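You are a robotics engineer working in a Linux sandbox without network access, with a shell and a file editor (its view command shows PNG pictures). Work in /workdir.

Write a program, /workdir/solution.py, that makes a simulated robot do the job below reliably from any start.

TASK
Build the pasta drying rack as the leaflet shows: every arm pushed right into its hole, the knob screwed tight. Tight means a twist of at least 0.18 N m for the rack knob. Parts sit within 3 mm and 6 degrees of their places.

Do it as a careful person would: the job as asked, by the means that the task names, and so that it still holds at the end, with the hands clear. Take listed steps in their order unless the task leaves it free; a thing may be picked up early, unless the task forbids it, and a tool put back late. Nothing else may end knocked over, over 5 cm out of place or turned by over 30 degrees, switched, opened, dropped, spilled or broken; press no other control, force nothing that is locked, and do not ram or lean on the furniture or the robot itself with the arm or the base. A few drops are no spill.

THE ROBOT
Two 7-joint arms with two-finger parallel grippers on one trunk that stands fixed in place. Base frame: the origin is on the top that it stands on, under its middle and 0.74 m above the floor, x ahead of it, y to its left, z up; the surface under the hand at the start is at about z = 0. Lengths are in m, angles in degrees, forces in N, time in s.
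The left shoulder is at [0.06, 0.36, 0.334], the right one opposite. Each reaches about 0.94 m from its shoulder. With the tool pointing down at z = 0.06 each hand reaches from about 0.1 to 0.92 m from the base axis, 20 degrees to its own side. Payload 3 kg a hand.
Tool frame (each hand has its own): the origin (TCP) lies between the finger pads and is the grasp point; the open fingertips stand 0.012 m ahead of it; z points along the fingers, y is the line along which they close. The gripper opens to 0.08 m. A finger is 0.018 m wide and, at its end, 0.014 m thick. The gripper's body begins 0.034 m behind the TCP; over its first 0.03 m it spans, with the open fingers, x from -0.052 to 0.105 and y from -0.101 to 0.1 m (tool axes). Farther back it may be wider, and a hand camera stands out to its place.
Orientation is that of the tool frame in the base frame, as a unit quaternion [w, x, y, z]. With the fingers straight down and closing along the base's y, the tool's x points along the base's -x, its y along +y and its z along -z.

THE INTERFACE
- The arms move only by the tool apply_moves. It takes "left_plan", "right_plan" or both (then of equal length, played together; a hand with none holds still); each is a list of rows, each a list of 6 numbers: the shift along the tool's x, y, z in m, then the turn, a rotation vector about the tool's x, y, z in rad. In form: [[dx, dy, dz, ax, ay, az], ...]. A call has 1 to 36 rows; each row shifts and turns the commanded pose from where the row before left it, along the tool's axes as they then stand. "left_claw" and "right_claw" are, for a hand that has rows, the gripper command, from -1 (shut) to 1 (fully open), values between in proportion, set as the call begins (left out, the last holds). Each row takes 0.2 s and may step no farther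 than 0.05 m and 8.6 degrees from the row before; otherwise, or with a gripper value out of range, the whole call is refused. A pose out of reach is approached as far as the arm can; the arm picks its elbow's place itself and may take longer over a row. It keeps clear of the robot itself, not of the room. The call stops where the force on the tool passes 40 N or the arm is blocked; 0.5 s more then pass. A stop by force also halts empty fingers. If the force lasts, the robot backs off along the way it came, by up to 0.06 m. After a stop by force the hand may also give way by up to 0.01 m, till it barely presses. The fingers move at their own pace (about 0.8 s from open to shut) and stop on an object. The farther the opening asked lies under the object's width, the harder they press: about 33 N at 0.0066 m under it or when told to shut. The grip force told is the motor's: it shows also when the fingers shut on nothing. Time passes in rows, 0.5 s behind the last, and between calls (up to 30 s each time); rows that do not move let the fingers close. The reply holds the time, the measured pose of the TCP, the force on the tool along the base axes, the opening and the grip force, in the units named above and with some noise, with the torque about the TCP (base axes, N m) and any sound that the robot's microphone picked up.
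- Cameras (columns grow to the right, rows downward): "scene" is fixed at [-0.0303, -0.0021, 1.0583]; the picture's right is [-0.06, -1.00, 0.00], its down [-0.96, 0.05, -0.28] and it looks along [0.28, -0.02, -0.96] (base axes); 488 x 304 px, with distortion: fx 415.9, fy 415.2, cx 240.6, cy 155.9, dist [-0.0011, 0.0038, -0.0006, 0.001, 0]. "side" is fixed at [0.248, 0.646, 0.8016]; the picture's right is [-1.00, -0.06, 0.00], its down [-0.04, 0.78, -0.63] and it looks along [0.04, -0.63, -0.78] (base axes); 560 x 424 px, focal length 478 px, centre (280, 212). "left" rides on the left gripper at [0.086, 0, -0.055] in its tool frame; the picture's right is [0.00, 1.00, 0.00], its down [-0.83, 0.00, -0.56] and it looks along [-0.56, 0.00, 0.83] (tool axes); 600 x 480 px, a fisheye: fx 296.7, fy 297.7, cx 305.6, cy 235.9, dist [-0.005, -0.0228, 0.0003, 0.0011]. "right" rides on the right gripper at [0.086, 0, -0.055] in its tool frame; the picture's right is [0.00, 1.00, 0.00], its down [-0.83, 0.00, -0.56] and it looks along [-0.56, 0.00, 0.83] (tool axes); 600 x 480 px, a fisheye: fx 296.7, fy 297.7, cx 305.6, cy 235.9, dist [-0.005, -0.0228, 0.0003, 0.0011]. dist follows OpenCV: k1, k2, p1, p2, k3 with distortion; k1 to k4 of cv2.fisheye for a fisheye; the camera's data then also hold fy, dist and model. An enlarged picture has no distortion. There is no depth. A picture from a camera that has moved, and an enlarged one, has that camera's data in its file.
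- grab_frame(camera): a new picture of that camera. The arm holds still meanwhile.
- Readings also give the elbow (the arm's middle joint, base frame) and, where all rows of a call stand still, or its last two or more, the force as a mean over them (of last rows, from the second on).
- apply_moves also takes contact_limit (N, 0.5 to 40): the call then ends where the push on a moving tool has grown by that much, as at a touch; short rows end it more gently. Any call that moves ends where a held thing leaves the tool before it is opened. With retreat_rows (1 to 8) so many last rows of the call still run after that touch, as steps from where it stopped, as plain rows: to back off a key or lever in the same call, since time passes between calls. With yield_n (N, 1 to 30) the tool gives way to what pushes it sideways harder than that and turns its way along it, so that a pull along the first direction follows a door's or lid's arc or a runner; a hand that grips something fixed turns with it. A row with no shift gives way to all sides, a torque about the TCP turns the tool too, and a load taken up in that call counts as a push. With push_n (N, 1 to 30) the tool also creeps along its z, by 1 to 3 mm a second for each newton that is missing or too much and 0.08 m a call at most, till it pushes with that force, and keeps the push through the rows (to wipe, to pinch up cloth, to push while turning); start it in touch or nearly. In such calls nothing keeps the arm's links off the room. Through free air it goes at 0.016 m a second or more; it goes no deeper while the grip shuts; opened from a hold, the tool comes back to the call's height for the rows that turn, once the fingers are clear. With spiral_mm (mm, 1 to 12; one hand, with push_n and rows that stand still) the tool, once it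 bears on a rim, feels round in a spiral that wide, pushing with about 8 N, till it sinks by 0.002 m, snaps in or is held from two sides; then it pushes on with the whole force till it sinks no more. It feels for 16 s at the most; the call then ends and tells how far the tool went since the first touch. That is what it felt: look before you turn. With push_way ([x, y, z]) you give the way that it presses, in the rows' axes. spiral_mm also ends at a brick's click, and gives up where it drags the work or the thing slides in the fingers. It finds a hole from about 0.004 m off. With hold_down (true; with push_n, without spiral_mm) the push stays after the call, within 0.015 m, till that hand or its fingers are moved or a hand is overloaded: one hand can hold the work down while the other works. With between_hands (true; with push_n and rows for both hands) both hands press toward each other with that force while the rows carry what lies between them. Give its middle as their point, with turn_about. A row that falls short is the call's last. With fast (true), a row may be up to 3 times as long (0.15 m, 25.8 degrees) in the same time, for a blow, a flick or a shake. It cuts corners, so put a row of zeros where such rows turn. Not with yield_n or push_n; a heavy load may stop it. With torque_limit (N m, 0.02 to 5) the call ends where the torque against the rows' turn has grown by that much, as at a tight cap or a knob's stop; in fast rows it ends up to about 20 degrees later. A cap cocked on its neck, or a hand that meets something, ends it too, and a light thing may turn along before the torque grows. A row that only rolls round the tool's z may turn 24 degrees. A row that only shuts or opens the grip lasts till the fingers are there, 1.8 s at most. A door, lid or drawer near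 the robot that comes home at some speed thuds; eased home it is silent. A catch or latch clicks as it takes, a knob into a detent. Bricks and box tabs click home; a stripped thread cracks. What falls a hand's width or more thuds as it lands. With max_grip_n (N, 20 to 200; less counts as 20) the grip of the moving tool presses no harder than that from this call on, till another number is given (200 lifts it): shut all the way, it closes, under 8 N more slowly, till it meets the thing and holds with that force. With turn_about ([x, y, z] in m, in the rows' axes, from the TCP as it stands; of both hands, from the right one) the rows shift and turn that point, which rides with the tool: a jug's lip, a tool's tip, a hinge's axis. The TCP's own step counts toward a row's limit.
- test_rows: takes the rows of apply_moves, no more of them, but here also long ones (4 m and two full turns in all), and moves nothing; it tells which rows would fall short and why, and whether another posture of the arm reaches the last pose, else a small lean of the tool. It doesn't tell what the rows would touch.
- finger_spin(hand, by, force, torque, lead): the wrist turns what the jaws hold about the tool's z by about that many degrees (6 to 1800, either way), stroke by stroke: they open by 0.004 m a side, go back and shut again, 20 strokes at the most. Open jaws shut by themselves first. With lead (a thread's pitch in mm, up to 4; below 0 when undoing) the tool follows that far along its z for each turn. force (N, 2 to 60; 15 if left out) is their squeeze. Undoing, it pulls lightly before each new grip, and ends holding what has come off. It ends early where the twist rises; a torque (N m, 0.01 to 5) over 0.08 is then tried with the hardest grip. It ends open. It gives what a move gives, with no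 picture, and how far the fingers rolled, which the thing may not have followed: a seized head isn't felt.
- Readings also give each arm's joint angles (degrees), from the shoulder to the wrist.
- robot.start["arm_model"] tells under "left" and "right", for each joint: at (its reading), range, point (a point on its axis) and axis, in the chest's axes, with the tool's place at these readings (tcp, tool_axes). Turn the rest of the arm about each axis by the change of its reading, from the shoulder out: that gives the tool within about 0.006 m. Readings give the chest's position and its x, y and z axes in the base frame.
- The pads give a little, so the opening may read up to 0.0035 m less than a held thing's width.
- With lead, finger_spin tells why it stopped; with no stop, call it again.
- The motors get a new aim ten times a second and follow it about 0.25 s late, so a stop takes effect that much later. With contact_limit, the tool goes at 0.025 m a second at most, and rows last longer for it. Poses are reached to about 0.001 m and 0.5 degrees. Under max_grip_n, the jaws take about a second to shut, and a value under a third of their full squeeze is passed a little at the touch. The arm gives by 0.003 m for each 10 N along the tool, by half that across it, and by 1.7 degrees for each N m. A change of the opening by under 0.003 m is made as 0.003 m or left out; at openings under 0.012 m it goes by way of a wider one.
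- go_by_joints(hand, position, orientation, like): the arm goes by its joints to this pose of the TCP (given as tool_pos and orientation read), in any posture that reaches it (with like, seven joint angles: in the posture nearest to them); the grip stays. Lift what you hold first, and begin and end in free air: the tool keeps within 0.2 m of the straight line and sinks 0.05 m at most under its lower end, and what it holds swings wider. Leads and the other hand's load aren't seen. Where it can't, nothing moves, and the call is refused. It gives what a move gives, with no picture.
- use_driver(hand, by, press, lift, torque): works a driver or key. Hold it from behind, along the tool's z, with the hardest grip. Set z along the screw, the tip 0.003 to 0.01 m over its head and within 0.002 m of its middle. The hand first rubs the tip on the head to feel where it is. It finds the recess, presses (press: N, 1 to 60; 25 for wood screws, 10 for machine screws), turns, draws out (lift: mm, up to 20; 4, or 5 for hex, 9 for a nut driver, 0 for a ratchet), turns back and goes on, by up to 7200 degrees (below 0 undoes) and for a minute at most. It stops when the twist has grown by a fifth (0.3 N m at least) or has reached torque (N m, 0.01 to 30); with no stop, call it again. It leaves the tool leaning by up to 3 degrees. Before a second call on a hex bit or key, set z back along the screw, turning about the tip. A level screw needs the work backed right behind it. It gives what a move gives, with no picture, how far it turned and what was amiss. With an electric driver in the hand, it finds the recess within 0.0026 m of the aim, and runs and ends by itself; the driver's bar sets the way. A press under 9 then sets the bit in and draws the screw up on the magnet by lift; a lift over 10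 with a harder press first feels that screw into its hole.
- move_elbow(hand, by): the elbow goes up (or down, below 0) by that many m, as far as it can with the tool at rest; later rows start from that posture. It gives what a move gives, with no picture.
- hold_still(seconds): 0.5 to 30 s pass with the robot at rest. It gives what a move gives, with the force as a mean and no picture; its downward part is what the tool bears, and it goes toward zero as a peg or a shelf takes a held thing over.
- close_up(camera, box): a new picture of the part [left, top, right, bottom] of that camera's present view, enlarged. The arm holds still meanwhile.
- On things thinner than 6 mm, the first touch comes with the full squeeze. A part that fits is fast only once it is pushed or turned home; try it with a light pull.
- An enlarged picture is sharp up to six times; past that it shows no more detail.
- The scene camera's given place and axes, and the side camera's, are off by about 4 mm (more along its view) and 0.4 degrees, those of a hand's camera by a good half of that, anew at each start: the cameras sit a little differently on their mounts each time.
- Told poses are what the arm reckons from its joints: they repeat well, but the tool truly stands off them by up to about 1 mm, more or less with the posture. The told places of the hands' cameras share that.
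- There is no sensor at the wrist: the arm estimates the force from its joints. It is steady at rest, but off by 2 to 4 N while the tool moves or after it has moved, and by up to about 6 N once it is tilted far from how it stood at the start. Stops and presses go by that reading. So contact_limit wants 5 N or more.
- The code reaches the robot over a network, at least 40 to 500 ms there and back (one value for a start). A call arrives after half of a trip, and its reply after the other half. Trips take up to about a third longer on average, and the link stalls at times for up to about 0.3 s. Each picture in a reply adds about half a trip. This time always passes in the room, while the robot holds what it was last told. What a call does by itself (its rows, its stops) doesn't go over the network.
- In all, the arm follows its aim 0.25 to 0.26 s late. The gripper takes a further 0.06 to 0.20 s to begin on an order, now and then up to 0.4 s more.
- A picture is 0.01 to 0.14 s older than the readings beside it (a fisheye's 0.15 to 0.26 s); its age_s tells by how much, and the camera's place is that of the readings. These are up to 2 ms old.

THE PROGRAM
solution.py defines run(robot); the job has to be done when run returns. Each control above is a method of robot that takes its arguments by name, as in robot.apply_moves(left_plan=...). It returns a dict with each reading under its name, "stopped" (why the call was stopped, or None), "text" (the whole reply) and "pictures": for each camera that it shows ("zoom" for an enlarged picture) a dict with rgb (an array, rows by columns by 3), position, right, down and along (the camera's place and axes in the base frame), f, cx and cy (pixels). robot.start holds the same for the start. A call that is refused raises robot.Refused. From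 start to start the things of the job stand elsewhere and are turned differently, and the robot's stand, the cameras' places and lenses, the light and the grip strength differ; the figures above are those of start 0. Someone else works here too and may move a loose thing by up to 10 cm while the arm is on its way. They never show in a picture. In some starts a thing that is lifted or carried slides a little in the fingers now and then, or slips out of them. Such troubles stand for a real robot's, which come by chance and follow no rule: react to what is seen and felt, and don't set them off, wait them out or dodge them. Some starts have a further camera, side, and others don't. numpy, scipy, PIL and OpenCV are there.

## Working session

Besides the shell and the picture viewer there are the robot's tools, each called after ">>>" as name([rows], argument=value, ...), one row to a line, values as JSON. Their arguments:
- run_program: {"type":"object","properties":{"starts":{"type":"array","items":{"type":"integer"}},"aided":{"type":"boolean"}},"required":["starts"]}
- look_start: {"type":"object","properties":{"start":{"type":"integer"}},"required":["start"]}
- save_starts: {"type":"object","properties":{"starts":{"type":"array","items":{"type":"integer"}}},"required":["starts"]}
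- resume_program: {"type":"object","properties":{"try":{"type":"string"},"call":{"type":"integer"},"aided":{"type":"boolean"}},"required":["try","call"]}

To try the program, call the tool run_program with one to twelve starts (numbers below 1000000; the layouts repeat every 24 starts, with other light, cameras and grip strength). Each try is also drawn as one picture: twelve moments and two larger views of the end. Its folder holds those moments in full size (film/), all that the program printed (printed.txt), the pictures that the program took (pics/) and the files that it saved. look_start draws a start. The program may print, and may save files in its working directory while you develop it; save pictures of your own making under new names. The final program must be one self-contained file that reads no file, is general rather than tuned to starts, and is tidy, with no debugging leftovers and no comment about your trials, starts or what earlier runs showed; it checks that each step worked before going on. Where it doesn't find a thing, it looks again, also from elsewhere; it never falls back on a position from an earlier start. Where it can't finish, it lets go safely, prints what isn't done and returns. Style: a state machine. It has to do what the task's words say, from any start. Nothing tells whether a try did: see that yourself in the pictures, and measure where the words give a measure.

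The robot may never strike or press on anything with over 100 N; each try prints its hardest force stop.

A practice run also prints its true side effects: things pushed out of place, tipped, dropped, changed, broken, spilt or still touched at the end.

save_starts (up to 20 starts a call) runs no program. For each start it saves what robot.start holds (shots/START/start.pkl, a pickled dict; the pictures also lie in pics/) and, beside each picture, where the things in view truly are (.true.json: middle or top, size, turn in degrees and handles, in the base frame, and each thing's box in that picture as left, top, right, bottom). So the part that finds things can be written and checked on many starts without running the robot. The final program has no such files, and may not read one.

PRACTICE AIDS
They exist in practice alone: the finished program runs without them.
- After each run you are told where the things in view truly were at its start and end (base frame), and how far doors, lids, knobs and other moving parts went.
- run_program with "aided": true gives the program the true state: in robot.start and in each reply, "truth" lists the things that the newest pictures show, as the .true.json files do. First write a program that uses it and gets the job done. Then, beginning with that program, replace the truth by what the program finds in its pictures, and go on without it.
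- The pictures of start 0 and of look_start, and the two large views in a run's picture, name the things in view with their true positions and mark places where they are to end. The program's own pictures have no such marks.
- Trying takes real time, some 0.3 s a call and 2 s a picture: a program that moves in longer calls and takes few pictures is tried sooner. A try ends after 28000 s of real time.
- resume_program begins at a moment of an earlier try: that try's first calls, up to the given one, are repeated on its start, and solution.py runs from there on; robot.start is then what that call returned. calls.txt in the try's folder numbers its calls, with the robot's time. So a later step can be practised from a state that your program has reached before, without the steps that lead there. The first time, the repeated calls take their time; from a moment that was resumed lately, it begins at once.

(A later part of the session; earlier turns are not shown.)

```bash
cd /workdir && cat src/00_head.py src/05_const.py src/10_geom.py src/20_arm.py src/30_space.py
```

```text
"""Builds the pasta drying rack."""

from enum import Enum, auto
from functools import cached_property

import cv2
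import numpy as np
from scipy.optimize import least_squares
from scipy.spatial.transform import Rotation
# Sizes of the kit's parts, in m.
BASE_RADIUS, BASE_HEIGHT, SEAT_HEIGHT = 0.085, 0.0195, 0.15
POST_SIDE, POST_BEVEL, POST_TOP, STUD_TOP, STUD_PITCH = 0.01, 0.0004, 0.2692, 0.281, 0.00125
HUB_RADIUS, HUB_HEIGHT, HUB_SQUARE, HOLE_RIM, HOLE_DEPTH = 0.029, 0.026, 0.0106, 0.0071, 0.018
SPACER_RADIUS, SPACER_HEIGHT, SPACER_BORE = 0.015, 0.022, 0.0075
DOWEL_RADIUS, DOWEL_LENGTH = 0.006, 0.15
KNOB_RADIUS, KNOB_HEIGHT = 0.017, 0.034
LEAFLET_HEIGHT = 0.27

SAFE_HEIGHT = 0.36
# ---------------------------------------------------------------- geometry

UP = np.array([0.0, 0.0, 1.0])
HANDS = ("left", "right")


def other_hand(hand):
    return HANDS[1 - HANDS.index(hand)]


def unit(v):
    v = np.asarray(v, float)
    return v / np.linalg.norm(v, axis=-1, keepdims=True)


def rot(vector):
    """Rotation matrix of a rotation vector."""
    return Rotation.from_rotvec(vector).as_matrix()


def rotvec(matrix):
    return Rotation.from_matrix(matrix).as_rotvec()


def heading(angle):
    """Level unit vector at this angle from the base's x."""
    return np.array([np.cos(angle), np.sin(angle), 0.0])


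def bearing(v):
    return float(np.arctan2(v[1], v[0]))


def wrap(angle, period=2 * np.pi):
    return (angle + period / 2) % period - period / 2


def between(a, b):
    """Angle between two directions."""
    return float(np.arccos(np.clip(unit(a) @ unit(b), -1, 1)))


def flat(v):
    return np.array([v[0], v[1], 0.0])


def axes(z, x):
    """Right-handed axes with this z, and with x as near to the given one as can be."""
    z = unit(z)
    x = unit(x - (x @ z) * z)
    return np.column_stack([x, np.cross(z, x), z])


def ball(centre, radius):
    """Points that span a ball."""
    return centre + radius * np.vstack([np.eye(3), -np.eye(3)])


class Pose:
    """A rigid frame: origin p and axes R."""

    def __init__(self, p=(0, 0, 0), R=None):
        self.p = np.array(p, float)
        self.R = np.eye(3) if R is None else np.array(R, float)

    x = property(lambda self: self.R[:, 0])
    y = property(lambda self: self.R[:, 1])
    z = property(lambda self: self.R[:, 2])

    def __mul__(self, other):
        return Pose(self.p + self.R @ other.p, self.R @ other.R)

    def __call__(self, points):
        return self.p + np.asarray(points, float) @ self.R.T

    def inverse(self):
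        return Pose(-self.R.T @ self.p, self.R.T)

    def shifted(self, by):
        return Pose(self.p + by, self.R)

    def turned(self, vector, about=None):
        """This frame turned by a rotation vector (outer axes) about a point."""
        turn = rot(vector)
        about = self.p if about is None else about
        return Pose(about + turn @ (self.p - about), turn @ self.R)

    def toward(self, other, share):
        return Pose(self.p + share * (other.p - self.p), rot(share * rotvec(other.R @ self.R.T)) @ self.R)

    def gap(self, other):
        """Distance and angle to another frame."""
        return np.linalg.norm(other.p - self.p), np.linalg.norm(rotvec(self.R.T @ other.R))


def pointing_down(position, facing, lean=0.0):
    """Tool pose whose camera looks toward the bearing 'facing'; lean tips the fingers that way."""
    ahead = heading(facing)
    return Pose(position, axes(np.sin(lean) * ahead - np.cos(lean) * UP, -np.cos(lean) * ahead - np.sin(lean) * UP))
# ---------------------------------------------------------------- arm model


def _hand_spheres():
    """Spheres (x, y, z, radius) round the gripper's body, its camera and the last link, in the tool frame."""
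    out = [(0, y, z, 0.028) for y in np.linspace(-0.077, 0.077, 7) for z in (-0.058, -0.085)]
    out += [(0, y, -0.107, 0.02) for y in (-0.085, -0.055, 0.055, 0.085)]
    out += [(-0.035, 0, z, 0.024) for z in (-0.054, -0.07)]
    out += [(0.09, 0, -0.064, 0.022), (0.062, 0, -0.076, 0.012), (0.04, 0, -0.085, 0.012)]
    out += [(0, 0, z, 0.047) for z in (-0.125, -0.155)]
    out += [(0.048 * a, 0.048 * b, -0.13, 0.028) for a in (-1, 1) for b in (-1, 1)]
    return np.array(out)


def finger_spheres(opening):
    w = opening / 2
    return np.array([(x, s * (w + y), z, r) for s in (-1, 1) for x in (-0.003, 0.003)
                     for y, z, r in ((0.007, 0.004, 0.008), (0.012, -0.008, 0.008), (0.019, -0.023, 0.01))])


class ArmModel:
    """Forward and inverse kinematics of one arm, and spheres that cover its links."""

    def __init__(self, data, chest):
        self.at = np.radians(data["at"])
        self.low, self.high = np.radians(data["range"]).T
        self.points = chest(data["point"])
        self.axes = unit(np.array(data["axis"]) @ chest.R.T)
        tool = chest.R @ np.array(data["tool_axes"]).T
        self.tool = Pose(chest(data["tcp"]), axes(tool[:, 2], tool[:, 0]))
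        self.shoulder = self.points[1]
        self.cross = np.array([np.cross(np.eye(3), a) for a in self.axes])
        self.easy = np.radians([0, -20, 0, 135, 0, 60, 0])
        self._cover_links()

    def _cover_links(self):
        shoulder, upper, elbow, wrist = self.points[1:5]
        a2, a4 = self.axes[[1, 3]]
        a6 = -np.sign(shoulder[1]) * self.axes[5]
        fore = self.axes[4] * np.sign(self.axes[4] @ (wrist - elbow))
        foot = flat(shoulder)
        links = [
            [(foot + (-x, 0, 0.03), r) for x, r in ((0.0, 0.078), (0.06, 0.1))] + [(foot + 0.08 * UP, 0.07)]
            + [(foot + z * UP, 0.062) for z in (0.12, 0.16, 0.2, 0.25)],
            [(shoulder + s * a2, 0.066) for s in (-0.066, 0, 0.066)],
            [(shoulder + t * (upper - shoulder), 0.064) for t in (0.25, 0.45)],
            [(shoulder + t * (upper - shoulder), 0.064) for t in (0.62, 0.8)]
            + [(elbow + s * a4, 0.064) for s in (-0.05, 0.05)],
            [(wrist - t * fore, 0.064) for t in (0.32, 0.26)],
            [(wrist - 0.2 * fore, 0.06), (wrist - 0.18 * fore + 0.05 * a6, 0.05), (wrist + 0.072 * a6, 0.058)]
            + [(wrist - t * fore + 0.085 * a6, 0.04) for t in (0.06, 0.115)],
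            [(wrist, 0.058)] + [(self.tool((0, 0, z)), 0.054) for z in (-0.2, -0.25)],
        ]
        self.link = np.array([i for i, spheres in enumerate(links) for _ in spheres])
        self.centres = np.array([c for spheres in links for c, _ in spheres])
        self.radii = np.array([r for spheres in links for _, r in spheres])
        self.hand = _hand_spheres()
        self.foot = Obstacles(rods=[(c, c, r) for c, r in links[0] + [(shoulder, 0.07)]])

    def frames(self, q):
        """Turn and shift of each link (the foot first) from the model's own posture, for rows of joint angles."""
        q = np.atleast_2d(q) - self.at
        R = np.empty((len(q), 8, 3, 3))
        t = np.zeros((len(q), 8, 3))
        R[:, 0] = np.eye(3)
        for i, K in enumerate(self.cross):
            turn = np.eye(3) + np.sin(q[:, i, None, None]) * K + (1 - np.cos(q[:, i, None, None])) * (K @ K)
            R[:, i + 1] = R[:, i] @ turn
            t[:, i + 1] = t[:, i] + (R[:, i] - R[:, i + 1]) @ self.points[i]
        return R, t

    def forward(self, q):
        R, t = self.frames(q)
        return Pose(t[0, 7] + R[0, 7] @ self.tool.p, R[0, 7] @ self.tool.R)

    def spheres(self, q, extra):
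        """Centres and radii of the links' spheres, the hand's, and the extra ones given in the tool frame."""
        R, t = self.frames(q)
        riding = np.vstack([self.hand, extra])
        links = np.einsum("nkij,kj->nki", R[:, self.link], self.centres) + t[:, self.link]
        hand = self.tool(riding[:, :3]) @ R[:, 7].transpose(0, 2, 1) + t[:, 7, None]
        return np.concatenate([links, hand], 1), np.concatenate([self.radii, riding[:, 3]])

    def solve(self, pose, seeds, rounds=40):
        """Joint angles that reach the pose from each seed by least motion, and which of them got there."""
        q = np.atleast_2d(seeds).copy()
        low, high = self.low + 0.03, self.high - 0.03
        for _ in range(rounds):
            R, t = self.frames(q)
            tcp = t[:, 7] + R[:, 7] @ self.tool.p
            error = np.hstack([pose.p - tcp, 0.25 * rotvec(pose.R @ (R[:, 7] @ self.tool.R).transpose(0, 2, 1))])
            size = np.linalg.norm(error, axis=1)
            if size.max() < 1e-4:
                break
            spin = np.einsum("nkij,kj->nki", R[:, :7], self.axes)
            lever = tcp[:, None] - np.einsum("nkij,kj->nki", R[:, :7], self.points) - t[:, :7]
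            J = np.concatenate([np.cross(spin, lever), 0.25 * spin], 2)
            error *= np.minimum(1, 0.1 / (size + 1e-9))[:, None]
            for _ in range(2):
                step = (J @ np.linalg.solve(J.transpose(0, 2, 1) @ J + 2e-4 * np.eye(6), error[..., None]))[..., 0]
                J[((q <= low) & (step < 0)) | ((q >= high) & (step > 0))] = 0
            q = np.clip(q + step, low, high)
        return q, size < 5e-4

    def seeds(self, points, rng):
        """For each point, a random posture that is turned roughly toward it."""
        q = self.easy + rng.normal(size=(len(points), 7)) * [0.5, 0.4, 0.6, 0.2, 0.6, 0.3, 0]
        away = points - self.shoulder
        q[:, 0] += np.arctan2(away[:, 1], away[:, 0]) * self.axes[0, 2] * rng.uniform(0.3, 1, len(q))
        q[:, 6] = rng.uniform(self.low[6], self.high[6], len(q))
        return np.clip(q, self.low + 0.1, self.high - 0.1)

    def follow(self, R, points, seeds):
        """Joint paths (way, step, joint) along rows of points at fixed orientations, and which of them hold."""
        q, reached = self.solve(Pose(points[:, 0], R), seeds)
        path = [q]
        for k in range(1, points.shape[1]):
            q, there = self.solve(Pose(points[:, k], R), q, 6)
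            reached &= there & (np.abs(q - path[-1]).max(1) < 0.4)
            path.append(q)
        return np.stack(path, 1), reached

    def strain(self, q):
        """How awkward each posture is: twisted links, a straight wrist, or joints near their limits."""
        slack = np.minimum(q - self.low, self.high - q).min(-1)
        twist = 0.06 * q[..., 2] ** 2 + 0.04 * q[..., 4] ** 2
        return twist + 1.5 * np.maximum(0.3 - slack, 0) + 0.3 * np.maximum(0.4 - q[..., 5], 0)
# ---------------------------------------------------------------- obstacles and paths


class Obstacles:
    """Solids to keep clear of: rods (capsules), upright drums, boxes and the far sides of planes."""

    def __init__(self, rods=(), drums=(), boxes=(), planes=()):
        self.rods, self.drums, self.boxes, self.planes = list(rods), list(drums), list(boxes), list(planes)

    def __add__(self, other):
        return Obstacles(self.rods + other.rods, self.drums + other.drums,
                         self.boxes + other.boxes, self.planes + other.planes)

    def distance(self, points):
        """Distance from each point to the nearest solid."""
        shape, points = points.shape[:-1], points.reshape(-1, 3)
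        best = np.full(len(points), 1.0)
        if self.rods:
            start, end, radius = (np.array(column) for column in zip(*self.rods))
            span = end - start
            length2 = (span ** 2).sum(1) + 1e-12
            ahead = points @ span.T - (start * span).sum(1)
            share = np.clip(ahead / length2, 0, 1)
            apart2 = (points ** 2).sum(1)[:, None] - 2 * points @ start.T + (start ** 2).sum(1)
            best = (np.sqrt(np.maximum(apart2 - 2 * share * ahead + share ** 2 * length2, 0)) - radius).min(1)
        for pose, radius, half in self.drums:
            local = (points - pose.p) @ pose.R
            best = np.minimum(best, _outside(np.column_stack([np.hypot(*local.T[:2]) - radius, abs(local[:, 2]) - half])))
        for pose, half in self.boxes:
            best = np.minimum(best, _outside(abs((points - pose.p) @ pose.R) - half))
        for normal, level in self.planes:
            best = np.minimum(best, points @ normal - level)
        return best.reshape(shape)

    def blocks(self, points, eye):
        """Which of the points a solid hides from the eye."""
        left = np.linalg.norm(eye - points, axis=1)
        way = (eye - points) / left[:, None]
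        gone, hidden = np.full(len(points), 0.002), np.zeros(len(points), bool)
        while (open_ := ~hidden & (gone < left - 0.012)).any():
            gap = self.distance(points[open_] + way[open_] * gone[open_, None])
            hidden[open_] = gap < 0
            gone[open_] += np.maximum(gap, 0.003)
        return hidden


def _outside(excess):
    return np.linalg.norm(np.maximum(excess, 0), axis=1) + np.minimum(excess.max(1), 0)


# The robot's camera pole: its foot, its clamp, the pole and its head.
POLE = Obstacles(drums=[(Pose(0.03 * UP), 0.052, 0.03)], boxes=[(Pose(0.09 * UP), np.array([0.08, 0.03, 0.04]))],
                 rods=[(0.1 * UP, np.array([-0.16, 0, 0.8]), 0.028), ((-0.12, 0, 0.85), (-0.12, 0, 0.85), 0.09)])


class Space:
    """Tells how freely one arm stands among the obstacles, and finds joint paths through them."""

    LINK_MARGIN, SELF_MARGIN = 0.012, 0.03

    def __init__(self, arm, obstacles, extra=np.zeros((0, 4))):
        self.arm, self.obstacles, self.extra = arm, obstacles, extra
        count = len(arm.link)
        link = np.concatenate([arm.link, np.full(len(arm.hand) + len(extra), 7)])
        self.moving = link > 1
        self.margin = np.where(np.arange(len(link)) < count, self.LINK_MARGIN, 0.0)
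        self.pairs = np.nonzero(((link[:, None] >= 5) & (link[None] <= 2))
                                | ((link[:, None] == 7) & (link[None] <= 4)))

    def clearance(self, q):
        """Least gap of each posture to the obstacles and to the arm itself."""
        centres, radii = self.arm.spheres(q, self.extra)
        outer = self.obstacles.distance(centres[:, self.moving]) - (radii + self.margin)[self.moving]
        a, b = self.pairs
        inner = np.linalg.norm(centres[:, a] - centres[:, b], axis=2) - radii[a] - radii[b]
        return np.minimum(outer.min(1), inner.min(1) - self.SELF_MARGIN)

    def passable(self, a, b, gap):
        """Whether the straight joint move keeps the gap, or near its ends as much as they have."""
        count = int(np.abs(b - a) @ [0.6, 0.6, 0.5, 0.5, 0.3, 0.3, 0.12] / 0.012) + 2
        path = np.linspace(a, b, count)
        clear = self.clearance(path)
        travelled = 0.002 * np.arange(count)
        needed = np.minimum(gap, np.minimum(clear[0] + travelled, clear[-1] + travelled[::-1]) - 0.003)
        return bool((clear >= needed).all())

    def route(self, start, goal, rng, gap=0.02, rounds=150):
        """Postures to pass on the way to the goal (the last of them), or None."""
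        if self.passable(start, goal, gap):
            return [goal]
        trees = ([[start]], [[goal]])
        for branches in trees:
            end = branches[0][0]
            here = self.arm.forward(end)
            for height in (0.06, 0.14, max(0.2, SAFE_HEIGHT - here.p[2])):
                raised, reached = self.arm.solve(here.shifted(height * UP), branches[-1][-1])
                if not reached[0] or not self.passable(branches[-1][-1], raised[0], gap):
                    break
                branches.append(branches[-1] + [raised[0]])
        if self.passable(trees[0][-1][-1], trees[1][-1][-1], gap):
            return self._shortened(trees[0][-1] + trees[1][-1][::-1], gap)
        for k in range(rounds):
            middle = (start + goal) / 2 if k % 3 else self.arm.easy
            samples = np.clip(middle + rng.normal(size=(12, 7)) * 0.25 * (1 + k / 30), self.arm.low + 0.1, self.arm.high - 0.1)
            clear = self.clearance(samples)
            if clear.max() < gap + 0.01:
                continue
            sample, joined = samples[np.argmax(clear)], []
            for branches in trees:
                near = sorted(branches, key=lambda path: np.linalg.norm(path[-1] - sample))[:2]
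                path = next((path + [sample] for path in near if self.passable(path[-1], sample, gap)), None)
                if path:
                    branches.append(path)
                    joined.append(path)
            if len(joined) == 2:
                return self._shortened(joined[0] + joined[1][-2::-1], gap)
        return None

    def _shortened(self, path, gap):
        out, at = [], 0
        while at < len(path) - 1:
            at = next((k for k in range(len(path) - 1, at + 1, -1) if self.passable(path[at], path[k], gap)), at + 1)
            out.append(path[at])
        return out
```

```bash
cd /workdir && cat src/40_camera.py src/42_shape.py src/44_fit.py src/46_kit.py
```

```text
# ---------------------------------------------------------------- pictures


def smooth(image, sigma):
    return cv2.GaussianBlur(image, (0, 0), sigma)


def sample(image, pixels):
    """The image's values at these (column, row) places; zero outside it."""
    at = np.asarray(pixels, np.float32)
    return cv2.remap(image, at, None, cv2.INTER_LINEAR, borderMode=cv2.BORDER_CONSTANT)


def doubled(normal):
    """A direction as its doubled angle, in which opposite directions are the same."""
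    x, y = normal[..., 0], normal[..., 1]
    return np.stack([x * x - y * y, 2 * x * y], -1)


class Edges:
    """The edges of an image, judged by contrast relative to the brightness so that shade matters little."""

    def __init__(self, rgb, sigma=1.2):
        image = smooth(rgb.astype(np.float32), sigma)
        level = smooth(image, 4 * sigma) + 12
        self.dx = cv2.Sobel(image, -1, 1, 0, scale=sigma / 8) / level
        self.dy = cv2.Sobel(image, -1, 0, 1, scale=sigma / 8) / level
        self.faint = max(0.012, 3 * float(np.median(np.linalg.norm(self.dx[::4, ::4], axis=2))))
        self.blurred = {}

    @cached_property
    def lines(self):
        """Thin edges, as doubled directions of a length that saturates with the contrast."""
        dx, dy = self.dx, self.dy
        tensor = np.dstack([(dx * dx - dy * dy).sum(2), 2 * (dx * dy).sum(2)])
        power = np.linalg.norm(tensor, axis=2)
        angle = np.arctan2(tensor[..., 1], tensor[..., 0]) / 2
        grid = np.dstack(np.meshgrid(np.arange(power.shape[1]), np.arange(power.shape[0])))
        normal = np.dstack([np.cos(angle), np.sin(angle)])
        crest = (power >= sample(power, grid + normal)) & (power > sample(power, grid - normal))
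        beside = np.minimum(sample(power, grid + 3 * normal), sample(power, grid - 3 * normal))
        sharp = np.maximum(power - beside, 0) * crest
        return (tensor / (power[..., None] + 1e-12) * (sharp / (sharp + self.faint ** 2))[..., None]).astype(np.float32)

    def field(self, blur):
        """The thin edges spread by a blur, each with a crest of about one."""
        if blur not in self.blurred:
            self.blurred[blur] = smooth(self.lines, blur) * np.float32(2.5 * blur)
        return self.blurred[blur]

    def support(self, pixels, normals, blur):
        """For each row of outline points, how well edges of their direction lie under each."""
        return np.clip((sample(self.field(blur), pixels) * doubled(normals)).sum(-1), -0.5, 1)

    def nearest(self, pixels, normals, reach):
        """Offset along each normal to the likeliest edge within reach, and that edge's clearness."""
        steps = np.arange(-reach - 1, reach + 1.25, 0.5)
        at = pixels[:, None] + steps[:, None] * normals[:, None]
        dx, dy = sample(self.dx, at), sample(self.dy, at)
        nx, ny = normals[:, 0, None, None], normals[:, 1, None, None]
        across, along = ((dx * nx + dy * ny) ** 2).sum(2), ((dy * nx - dx * ny) ** 2).sum(2)
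        power = np.maximum(across - 3 * along, 0)
        before, peak, after = across[:, :-4], across[:, 2:-2], across[:, 4:]
        crest = (peak >= across[:, 1:-3]) & (peak > across[:, 3:-1])
        clear = crest * (power / (power + self.faint ** 2))[:, 2:-2]
        rows, best = np.arange(len(at)), np.argmax(clear / (1 + (steps[2:-2] / reach) ** 2), axis=1)
        shift = (after - before) / (2 * np.maximum(2 * peak - before - after, 1e-12))
        return steps[2:-2][best] + np.clip(shift[rows, best], -0.5, 0.5), clear[rows, best]


class Picture:
    """A picture with its camera (x right, y down, z along the view) and the solids that may block the view."""

    def __init__(self, data, correction=None, blockers=None):
        self.rgb = data["rgb"]
        self.told = Pose(data["position"], axes(np.array(data["along"]), np.array(data["right"])))
        self.frame = self.told * correction if correction else self.told
        self.focal = np.array([data["f"], data.get("fy", data["f"])])
        self.centre = np.array([data["cx"], data["cy"]]) - 0.5
        self.fisheye = data["dist"] if data.get("model") == "fisheye" else None
        self.size = np.array(self.rgb.shape[1::-1])
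        self.blockers = blockers or Obstacles()

    @cached_property
    def edges(self):
        return Edges(self.rgb, 0.8 if self.fisheye is not None else 1.2)

    def project(self, points, frame=None):
        frame = frame or self.frame
        local = (points - frame.p) @ frame.R
        if self.fisheye is None:
            return self.centre + self.focal * local[..., :2] / np.maximum(local[..., 2:], 1e-4)
        radius = np.linalg.norm(local[..., :2], axis=-1, keepdims=True) + 1e-12
        angle = np.arctan2(radius, local[..., 2:])
        bent = angle * np.polyval([*self.fisheye[::-1], 1], np.minimum(angle, 1.2) ** 2)
        return self.centre + self.focal * local[..., :2] * bent / radius

    def frames(self, points):
        """Which of the points fall inside the picture."""
        pixels = self.project(points)
        inside = ((pixels > 4) & (pixels < self.size - 5)).all(-1)
        return inside & (unit(points - self.frame.p) @ self.frame.z > 0.53)

    def shows(self, points, others=None):
        """Which of the points are inside the picture and not hidden."""
        seen = self.frames(points)
        solids = self.blockers + others if others else self.blockers
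        seen[seen] = ~solids.blocks(points[seen], self.frame.p)
        return seen
# ---------------------------------------------------------------- shapes


def ring(radius, height, count):
    """Points round the z axis, with their outward directions."""
    angle = (np.arange(count) + 0.5) * 2 * np.pi / count
    outward = np.column_stack([np.cos(angle), np.sin(angle), np.zeros(count)])
    return radius * outward + height * UP, outward


def crease(points, tangents, face, other_face=None):
    """Points of an edge with its direction and the normals of the faces that meet there."""
    return np.stack(np.broadcast_arrays(points, tangents, face, face if other_face is None else other_face), 1)


def straight(a, b, face, other_face=None):
    count = int(np.clip(np.linalg.norm(b - a) / 0.0012, 3, 24))
    return crease(a + (b - a) * np.linspace(0.1, 0.9, count)[:, None], unit(b - a), face, other_face)


def square(side, height, face):
    corners = [side / 2 ** 0.5 * heading(np.pi / 4 + k * np.pi / 2) + height * UP for k in range(5)]
    return np.vstack([straight(a, b, face) for a, b in zip(corners, corners[1:])])


class Shape:
    """A turned solid. Skins are lines of (radius, height) from the bottom up, and marks are further edges.

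    Soft marks, and corners at the heights in 'rounded', show only where they bound the view.
    """

    def __init__(self, skins, marks=(), soft=(), rounded=(), solid=None, step=0.003):
        self.solid = np.array(solid or skins[0], float)
        self.radius = self.solid[:, 0].max()
        self.bottom, self.top = self.solid[0, 1], self.solid[-1, 1]
        creases, sides = [*marks, *soft], []
        sharp = [np.full(len(mark), k < len(marks)) for k, mark in enumerate(creases)]
        for skin in map(np.array, skins):
            spans = np.diff(skin, axis=0)
            normals = unit(spans[:, ::-1] * (1, -1))
            for (radius, height), a, b in zip(skin[1:], normals, normals[1:]):
                points, out = ring(radius, height, int(np.clip(2 * np.pi * radius / step, 24, 72)))
                creases.append(crease(points, np.cross(UP, out), a[0] * out + a[1] * UP, b[0] * out + b[1] * UP))
                sharp.append(np.full(len(points), height not in rounded))
            for start, span, normal in zip(skin, spans, normals):
                count = int(np.clip(np.linalg.norm(span) / step * 1.5, 1, 40))
                if normal[0] > 0.1:
                    sides += [(*(start + span * (k + 0.5) / count), *normal) for k in range(count)]
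        self.creases, self.sharp, self.sides = np.vstack(creases), np.concatenate(sharp), np.array(sides)

    def outline(self, eye):
        """The points and directions of the edges that are seen from the eye, all in the shape's frame."""
        points, tangents, faces = self.creases[:, 0], self.creases[:, 1], self.creases[:, 2:]
        facing = np.einsum("nkj,nj->nk", faces, unit(eye - points))
        shown = np.where(self.sharp, facing.max(1) > 0.08, facing.prod(1) < 0)
        points, tangents = [points[shown]], [tangents[shown]]
        radius, height, out, up = self.sides.T
        cosine = (out * radius + up * (height - eye[2])) / (out * np.hypot(eye[0], eye[1]) + 1e-12)
        radius, height, out, up, cosine = np.array([radius, height, out, up, cosine])[:, np.abs(cosine) < 0.98, None]
        for side in (-1, 1):
            angle = bearing(eye) + side * np.arccos(cosine)
            outward = np.hstack([np.cos(angle), np.sin(angle), 0 * angle])
            points.append(radius * outward + height * UP)
            tangents.append(out * UP - up * outward)
        points, tangents = np.vstack(points), np.vstack(tangents)
        way = unit(eye - points)
        ray = points[:, None] + way[:, None] * np.geomspace(0.002, self.top - self.bottom, 24)[:, None]
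        bulk = np.interp(ray[..., 2], self.solid[:, 1], self.solid[:, 0], left=0, right=0)
        free = (np.hypot(ray[..., 0], ray[..., 1]) >= bulk - 0.0004).all(1) & (np.abs((way * tangents).sum(1)) < 0.97)
        return points[free], tangents[free]


def side_hole(angle):
    """The rim of a hub's side hole."""
    across, height, _ = ring(HOLE_RIM, 0, 28)[0].T
    depth = np.sqrt(HUB_RADIUS ** 2 - across ** 2)
    turn = rot(angle * UP).T
    points = np.column_stack([depth, across, height]) @ turn
    tangents = unit(np.column_stack([across * height / depth, -height, across])) @ turn
    return crease(points, tangents, unit(points * (1, 1, 0)))


def hub_shape(twist=None, square_hole=True):
    """A hub, with its square hole along the axes and its side holes at a twist to it; without a twist, plain."""
    r, h, marks = HUB_RADIUS, HUB_HEIGHT / 2, []
    if twist is not None:
        marks = [side_hole(twist + k * np.pi / 2) for k in range(4)] + [square(HUB_SQUARE, h, UP)] * square_hole
    return Shape([[(0, -h), (r, -h), (r, h - 0.003), (r - 0.003, h), (0, h)]], marks)


def stand_shape(post=True):
    body = [(0, 0), (BASE_RADIUS, 0), (BASE_RADIUS, BASE_HEIGHT), (0.02, BASE_HEIGHT),
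            (0.016, SEAT_HEIGHT), (0.005, SEAT_HEIGHT)]
    stud = [(0.004, POST_TOP), (0.004, STUD_TOP - 0.001), (0.003, STUD_TOP), (0, STUD_TOP)]
    edges = []
    for angle in np.arange(4) * np.pi / 2:
        for side in (-1, 1):
            corner = POST_SIDE / 2 * heading(angle) + side * (POST_SIDE / 2 - POST_BEVEL) * heading(angle + np.pi / 2)
            edges.append(straight(corner + (SEAT_HEIGHT + 0.04) * UP, corner + POST_TOP * UP,
                                  heading(angle), heading(angle + side * np.pi / 4)))
    return Shape([body, stud], soft=edges * post, rounded=[STUD_TOP - 0.001], solid=body + [(0.005, POST_TOP)] + stud)


def spacer_shape():
    r, h, b = SPACER_RADIUS, SPACER_HEIGHT / 2, SPACER_BORE
    bores = [crease(points, np.cross(UP, out), side * UP) for side in (-1, 1)
             for points, out in (ring(b + 0.001, side * h, 24), ring(b, side * (h - 0.001), 24))]
    return Shape([[(0, -h), (r, -h), (r, h), (0, h)]], bores, step=0.002)


def dowel_shape():
    r, h, bevel = DOWEL_RADIUS, DOWEL_LENGTH / 2, 0.0015
    skin = [(0, -h), (r - bevel, -h), (r, bevel - h), (r, h - bevel), (r - bevel, h), (0, h)]
    return Shape([skin], rounded=[bevel - h, h - bevel])


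def knob_shape():
    r, h = KNOB_RADIUS, KNOB_HEIGHT / 2
    skin = [(0, -h), (0.014, -h), (0.014, -0.005), (r, 0), (r, 0.011), (0.012, h), (0, h)]
    return Shape([skin], rounded=[0, 0.011], step=0.002)
# ---------------------------------------------------------------- fitting shapes to pictures


class Trace:
    """A shape's outline in one picture, and how it moves with small shifts and turns along the given axes."""

    def __init__(self, picture, shape, pose, along, others):
        points, tangents = shape.outline(pose.inverse()(picture.frame.p))
        points, tangents = pose(points), tangents @ pose.R.T
        self.total = len(points)
        seen = picture.shows(points, others)
        points, tangents = points[seen], tangents[seen]
        self.picture, self.points, self.pixels = picture, points, picture.project(points)
        slope = np.stack([picture.project(points + step) - self.pixels for step in 1e-5 * np.eye(3)], -1) / 1e-5
        self.normals = unit(np.einsum("nij,nj->ni", slope, tangents)[:, ::-1] * (1, -1) + 1e-12)
        lever = np.stack([np.cross(axis, points - pose.p) for axis in along.T], -1)
        self.motion = np.concatenate([slope @ along, slope @ lever], 2)
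        self.across = np.einsum("ni,nik->nk", self.normals, self.motion)


class Fit:
    """Finds the pose of a shape near a guess; spread is the guess's doubt in shift and turn along the axes."""

    def __init__(self, pictures, shape, guess, spread, along=None, others=None):
        self.pictures, self.shape, self.others = pictures, shape, others
        self.guess = self.pose = guess
        self.spread = np.maximum(spread, 1e-6)
        self.along = np.eye(3) if along is None else along
        self.quality = self.seen = 0.0

    def _traces(self):
        traces = [Trace(picture, self.shape, self.pose, self.along, self.others) for picture in self.pictures]
        return [trace for trace in traces if len(trace.points) >= 8]

    def offset(self):
        return np.concatenate([(self.pose.p - self.guess.p) @ self.along, rotvec(self.pose.R @ self.guess.R.T) @ self.along])

    def _step(self, step):
        self.pose = self.pose.turned(self.along @ step[3:]).shifted(self.along @ step[:3])

    def search(self, count=1500):
        """A population of poses climbs onto the edges, first blurred and then ever sharper."""
        rng = np.random.default_rng(0)
        for doubt in (1.0, 0.3):
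            traces = self._traces()
            if not traces:
                break
            motion = np.vstack([trace.across for trace in traces])
            stiffness = motion.T @ motion / len(motion)
            reach = doubt * np.sqrt(np.trace(stiffness * np.outer(self.spread, self.spread)))
            offset, steps = self.offset(), rng.normal(size=(count, 6)) * self.spread * doubt
            steps[0] = 0
            for blur in [b for b in (8, 8, 5, 5, 3) if b < reach / 3] + [3, 2, 2, 1.3]:
                score = np.hstack([self._support(trace, steps, blur) for trace in traces]).mean(1)
                score -= 0.004 * (((steps + offset) / self.spread) ** 2).sum(1)
                best = steps[np.argsort(-score)[:count // 12]]
                jitter = np.linalg.cholesky(np.linalg.inv(4 * stiffness / blur ** 2 + np.diag(4 / self.spread ** 2)))
                steps = np.vstack([best, np.repeat(best, 11, 0) + rng.normal(size=(11 * len(best), 6)) @ jitter.T])
            self._step(best[0])
        return self.refine()

    @staticmethod
    def _support(trace, steps, blur):
        some = slice(None, None, len(trace.points) // 120 + 1)
        pixels = trace.pixels[some] + (steps @ trace.motion[some].reshape(-1, 6).T).reshape(len(steps), -1, 2)
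        return trace.picture.edges.support(pixels, trace.normals[some], blur)

    def refine(self):
        """Draws the outline onto the nearest edges; quality is the share of it that then lies on one."""
        for reach in (4, 3, 2, 2):
            traces = self._traces()
            if not traces:
                self.quality = self.seen = 0.0
                break
            found = [trace.picture.edges.nearest(trace.pixels, trace.normals, reach) for trace in traces]
            miss, clear = np.hstack(found)
            motion, step = np.vstack([trace.across for trace in traces]), np.zeros(6)
            for _ in range(4):
                weight = clear / (1 + ((miss - motion @ step) / (0.4 * reach)) ** 2) ** 2 / 2
                matrix = motion.T @ (motion * weight[:, None]) + np.diag(self.spread ** -2.0)
                step = np.linalg.solve(matrix, motion.T @ (weight * miss) - self.offset() / self.spread ** 2)
            self._step(step)
            self.quality = float(np.mean(clear / (1 + ((miss - motion @ step) / 1.5) ** 4)))
            self.seen = max(len(trace.points) / trace.total for trace in traces)
            self.covariance = np.linalg.inv(matrix)
        return self

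    def rate(self, blur=1.3):
        """How well the outline lies on edges just as it stands."""
        traces = self._traces()
        return float(np.hstack([self._support(t, np.zeros((1, 6)), blur) for t in traces]).mean()) if traces else 0.0


def best_spin(fits, shape):
    """The bearing of a shape with four like sides that suits best where these fits have found its round form."""
    def rate(angle):
        return sum(Fit(fit.pictures, shape, spun(fit.pose, angle), np.zeros(6), others=fit.others).rate(2) for fit in fits)

    return max(np.radians(np.arange(0, 90, 2.5)), key=rate)


def spun(pose, angle):
    """The pose turned about its own axis, so that its x has this bearing."""
    return Pose(pose.p, axes(pose.z, heading(angle)))


def mount_error(fits):
    """The error of a hand camera's mount, from free fits of the stand, which truly stands upright on the table."""
    rows = [np.eye(6, 8) / np.array([0.0015, 0.0015, 0.005, 0.004, 0.004, 0.004])[:, None]]
    misses = [np.zeros(6)]
    for fit in fits:
        camera = fit.pictures[0].frame
        lever = np.cross(camera.R.T, fit.pose.p - camera.p).T
        effect = np.block([[camera.R, lever], [np.zeros((3, 3)), camera.R]])[:5]
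        arm_error = effect @ np.diag([0.0003 ** 2] * 3 + [0.0008 ** 2] * 3) @ effect.T
        weight = np.linalg.inv(np.linalg.cholesky(fit.covariance[:5, :5] + arm_error))
        rows.append(weight @ np.hstack([effect, -np.eye(5, 2)]))
        misses.append(-weight @ np.concatenate([fit.pose.p - flat(fits[0].pose.p), np.cross(UP, fit.pose.z)[:2]]))
    error = np.linalg.lstsq(np.vstack(rows), np.concatenate(misses), rcond=None)[0]
    return Pose(error[:3], rot(error[3:6]))
# ---------------------------------------------------------------- the kit


class Kind:
    """A kind of part: its shape, the height along its axis where it is best gripped, and its side holes' twist."""

    def __init__(self, name, shape, grip_height=0.0, twist=None):
        self.name, self.shape, self.grip_height, self.twist = name, shape, grip_height, twist
        self.rough = shape if twist is None else hub_shape()
        self.radius, self.half = shape.radius, shape.top
        self.opening = min(2 * self.radius + 0.016, 0.08)


GREEN, WHITE, RED = HUBS = [Kind(f"{colour} hub", hub_shape(twist), 0.009, twist) for colour, twist in
                            (("green", 0.0), ("white", np.radians(30)), ("red", np.radians(60)))]
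SPACER = Kind("spacer", spacer_shape(), 0.011)
KNOB = Kind("knob", knob_shape(), 0.008)
ARM = Kind("arm", dowel_shape())
STAND, ROUND_STAND = stand_shape(), stand_shape(post=False)
POST = Kind("stand", Shape([[(0, 0.2), (POST_SIDE / 2, 0.2), (POST_SIDE / 2, POST_TOP), (0, POST_TOP)]]), 0.262)
STACK = [GREEN, SPACER, WHITE, SPACER, RED, KNOB]
SEATED = HUB_RADIUS - HOLE_DEPTH + DOWEL_LENGTH / 2


class Part:
    """A part and where it is; its z is its axis."""

    def __init__(self, kind, pose, quality=1.0):
        self.kind, self.pose, self.quality = kind, pose, quality
        self.handy = False  # whether it is known to lie where it can be taken when its turn comes

    def solids(self):
        if self.kind is ARM:
            reach = (ARM.half - 0.003) * self.pose.z
            return Obstacles(rods=[(self.pose.p - reach, self.pose.p + reach, ARM.radius)])
        return Obstacles(drums=[(self.pose, self.kind.radius, self.kind.half)])

    def spheres(self):
        """Spheres (x, y, z, radius) that cover the part."""
        kind = self.kind
        if kind is ARM:
            points, radius = np.linspace(-1, 1, 13)[:, None] * (kind.half - 0.004) * UP, 0.0075
        else:
            radius = min(kind.half, 0.011)
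            points = np.vstack([ring(kind.radius - radius, z, 6)[0] for z in {radius - kind.half, kind.half - radius}])
        return np.column_stack([self.pose(points), np.full(len(points), radius)])

    def extent(self, margin=0.0):
        """Points that span the part."""
        spheres = self.spheres()
        return np.vstack([ball(sphere[:3], sphere[3] + margin) for sphere in spheres])

    def overlaps(self, other):
        spheres = self.spheres()
        return bool((other.solids().distance(spheres[:, :3]) < spheres[:, 3] - 0.006).any())

    @property
    def tilt(self):
        return between(self.pose.z, UP)


class Rack:
    """The stand with so many parts of the stack on its post, and the holes (level, number) that have their arms."""

    def __init__(self, pose, height=0, filled=()):
        self.pose, self.height, self.filled = pose, height, set(filled)

    def seat(self, level):
        below = sum(2 * kind.half for kind in STACK[:level])
        return self.pose * Pose((SEAT_HEIGHT + below + STACK[level].half) * UP)

    def arm(self, hole):
        """The pose of the arm in a hole, its z outward."""
        level, number = hole
        outward = heading(STACK[level].twist + number * np.pi / 2)
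        return self.seat(level) * Pose(SEATED * outward, axes(outward, UP))

    def holes(self, below=len(STACK)):
        return [(level, number) for level in range(below) if STACK[level] in HUBS for number in range(4)]

    def open_holes(self):
        return [hole for hole in self.holes(self.height) if hole not in self.filled]

    def before(self, level):
        """The rack as it will be when that level is to go on."""
        return Rack(self.pose, level, self.holes(level))

    def extent(self):
        """Points that span the stand."""
        return self.pose(np.vstack([ring(BASE_RADIUS + 0.012, BASE_HEIGHT / 2, 12)[0], ball(STUD_TOP * UP, 0.012)]))

    def needs(self):
        return STACK[self.height:] + [ARM] * (len(self.holes()) - len(self.filled))

    def solids(self, bare=False, leave_out=None):
        """The rack's solids; bare leaves out the stand itself."""
        pose, solids = self.pose, Obstacles()
        if not bare:
            solids = Obstacles(rods=[(pose(SEAT_HEIGHT * UP), pose((STUD_TOP - 0.005) * UP), 0.005)], drums=[
                (pose * Pose(BASE_HEIGHT / 2 * UP), BASE_RADIUS, BASE_HEIGHT / 2),
                (pose * Pose(SEAT_HEIGHT / 2 * UP), 0.018, SEAT_HEIGHT / 2)])
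        for level in set(range(self.height)) - {leave_out}:
            solids += Part(STACK[level], self.seat(level)).solids()
        for hole in self.filled - {leave_out}:
            solids += Part(ARM, self.arm(hole).shifted(-0.002 * UP)).solids()
        return solids
```

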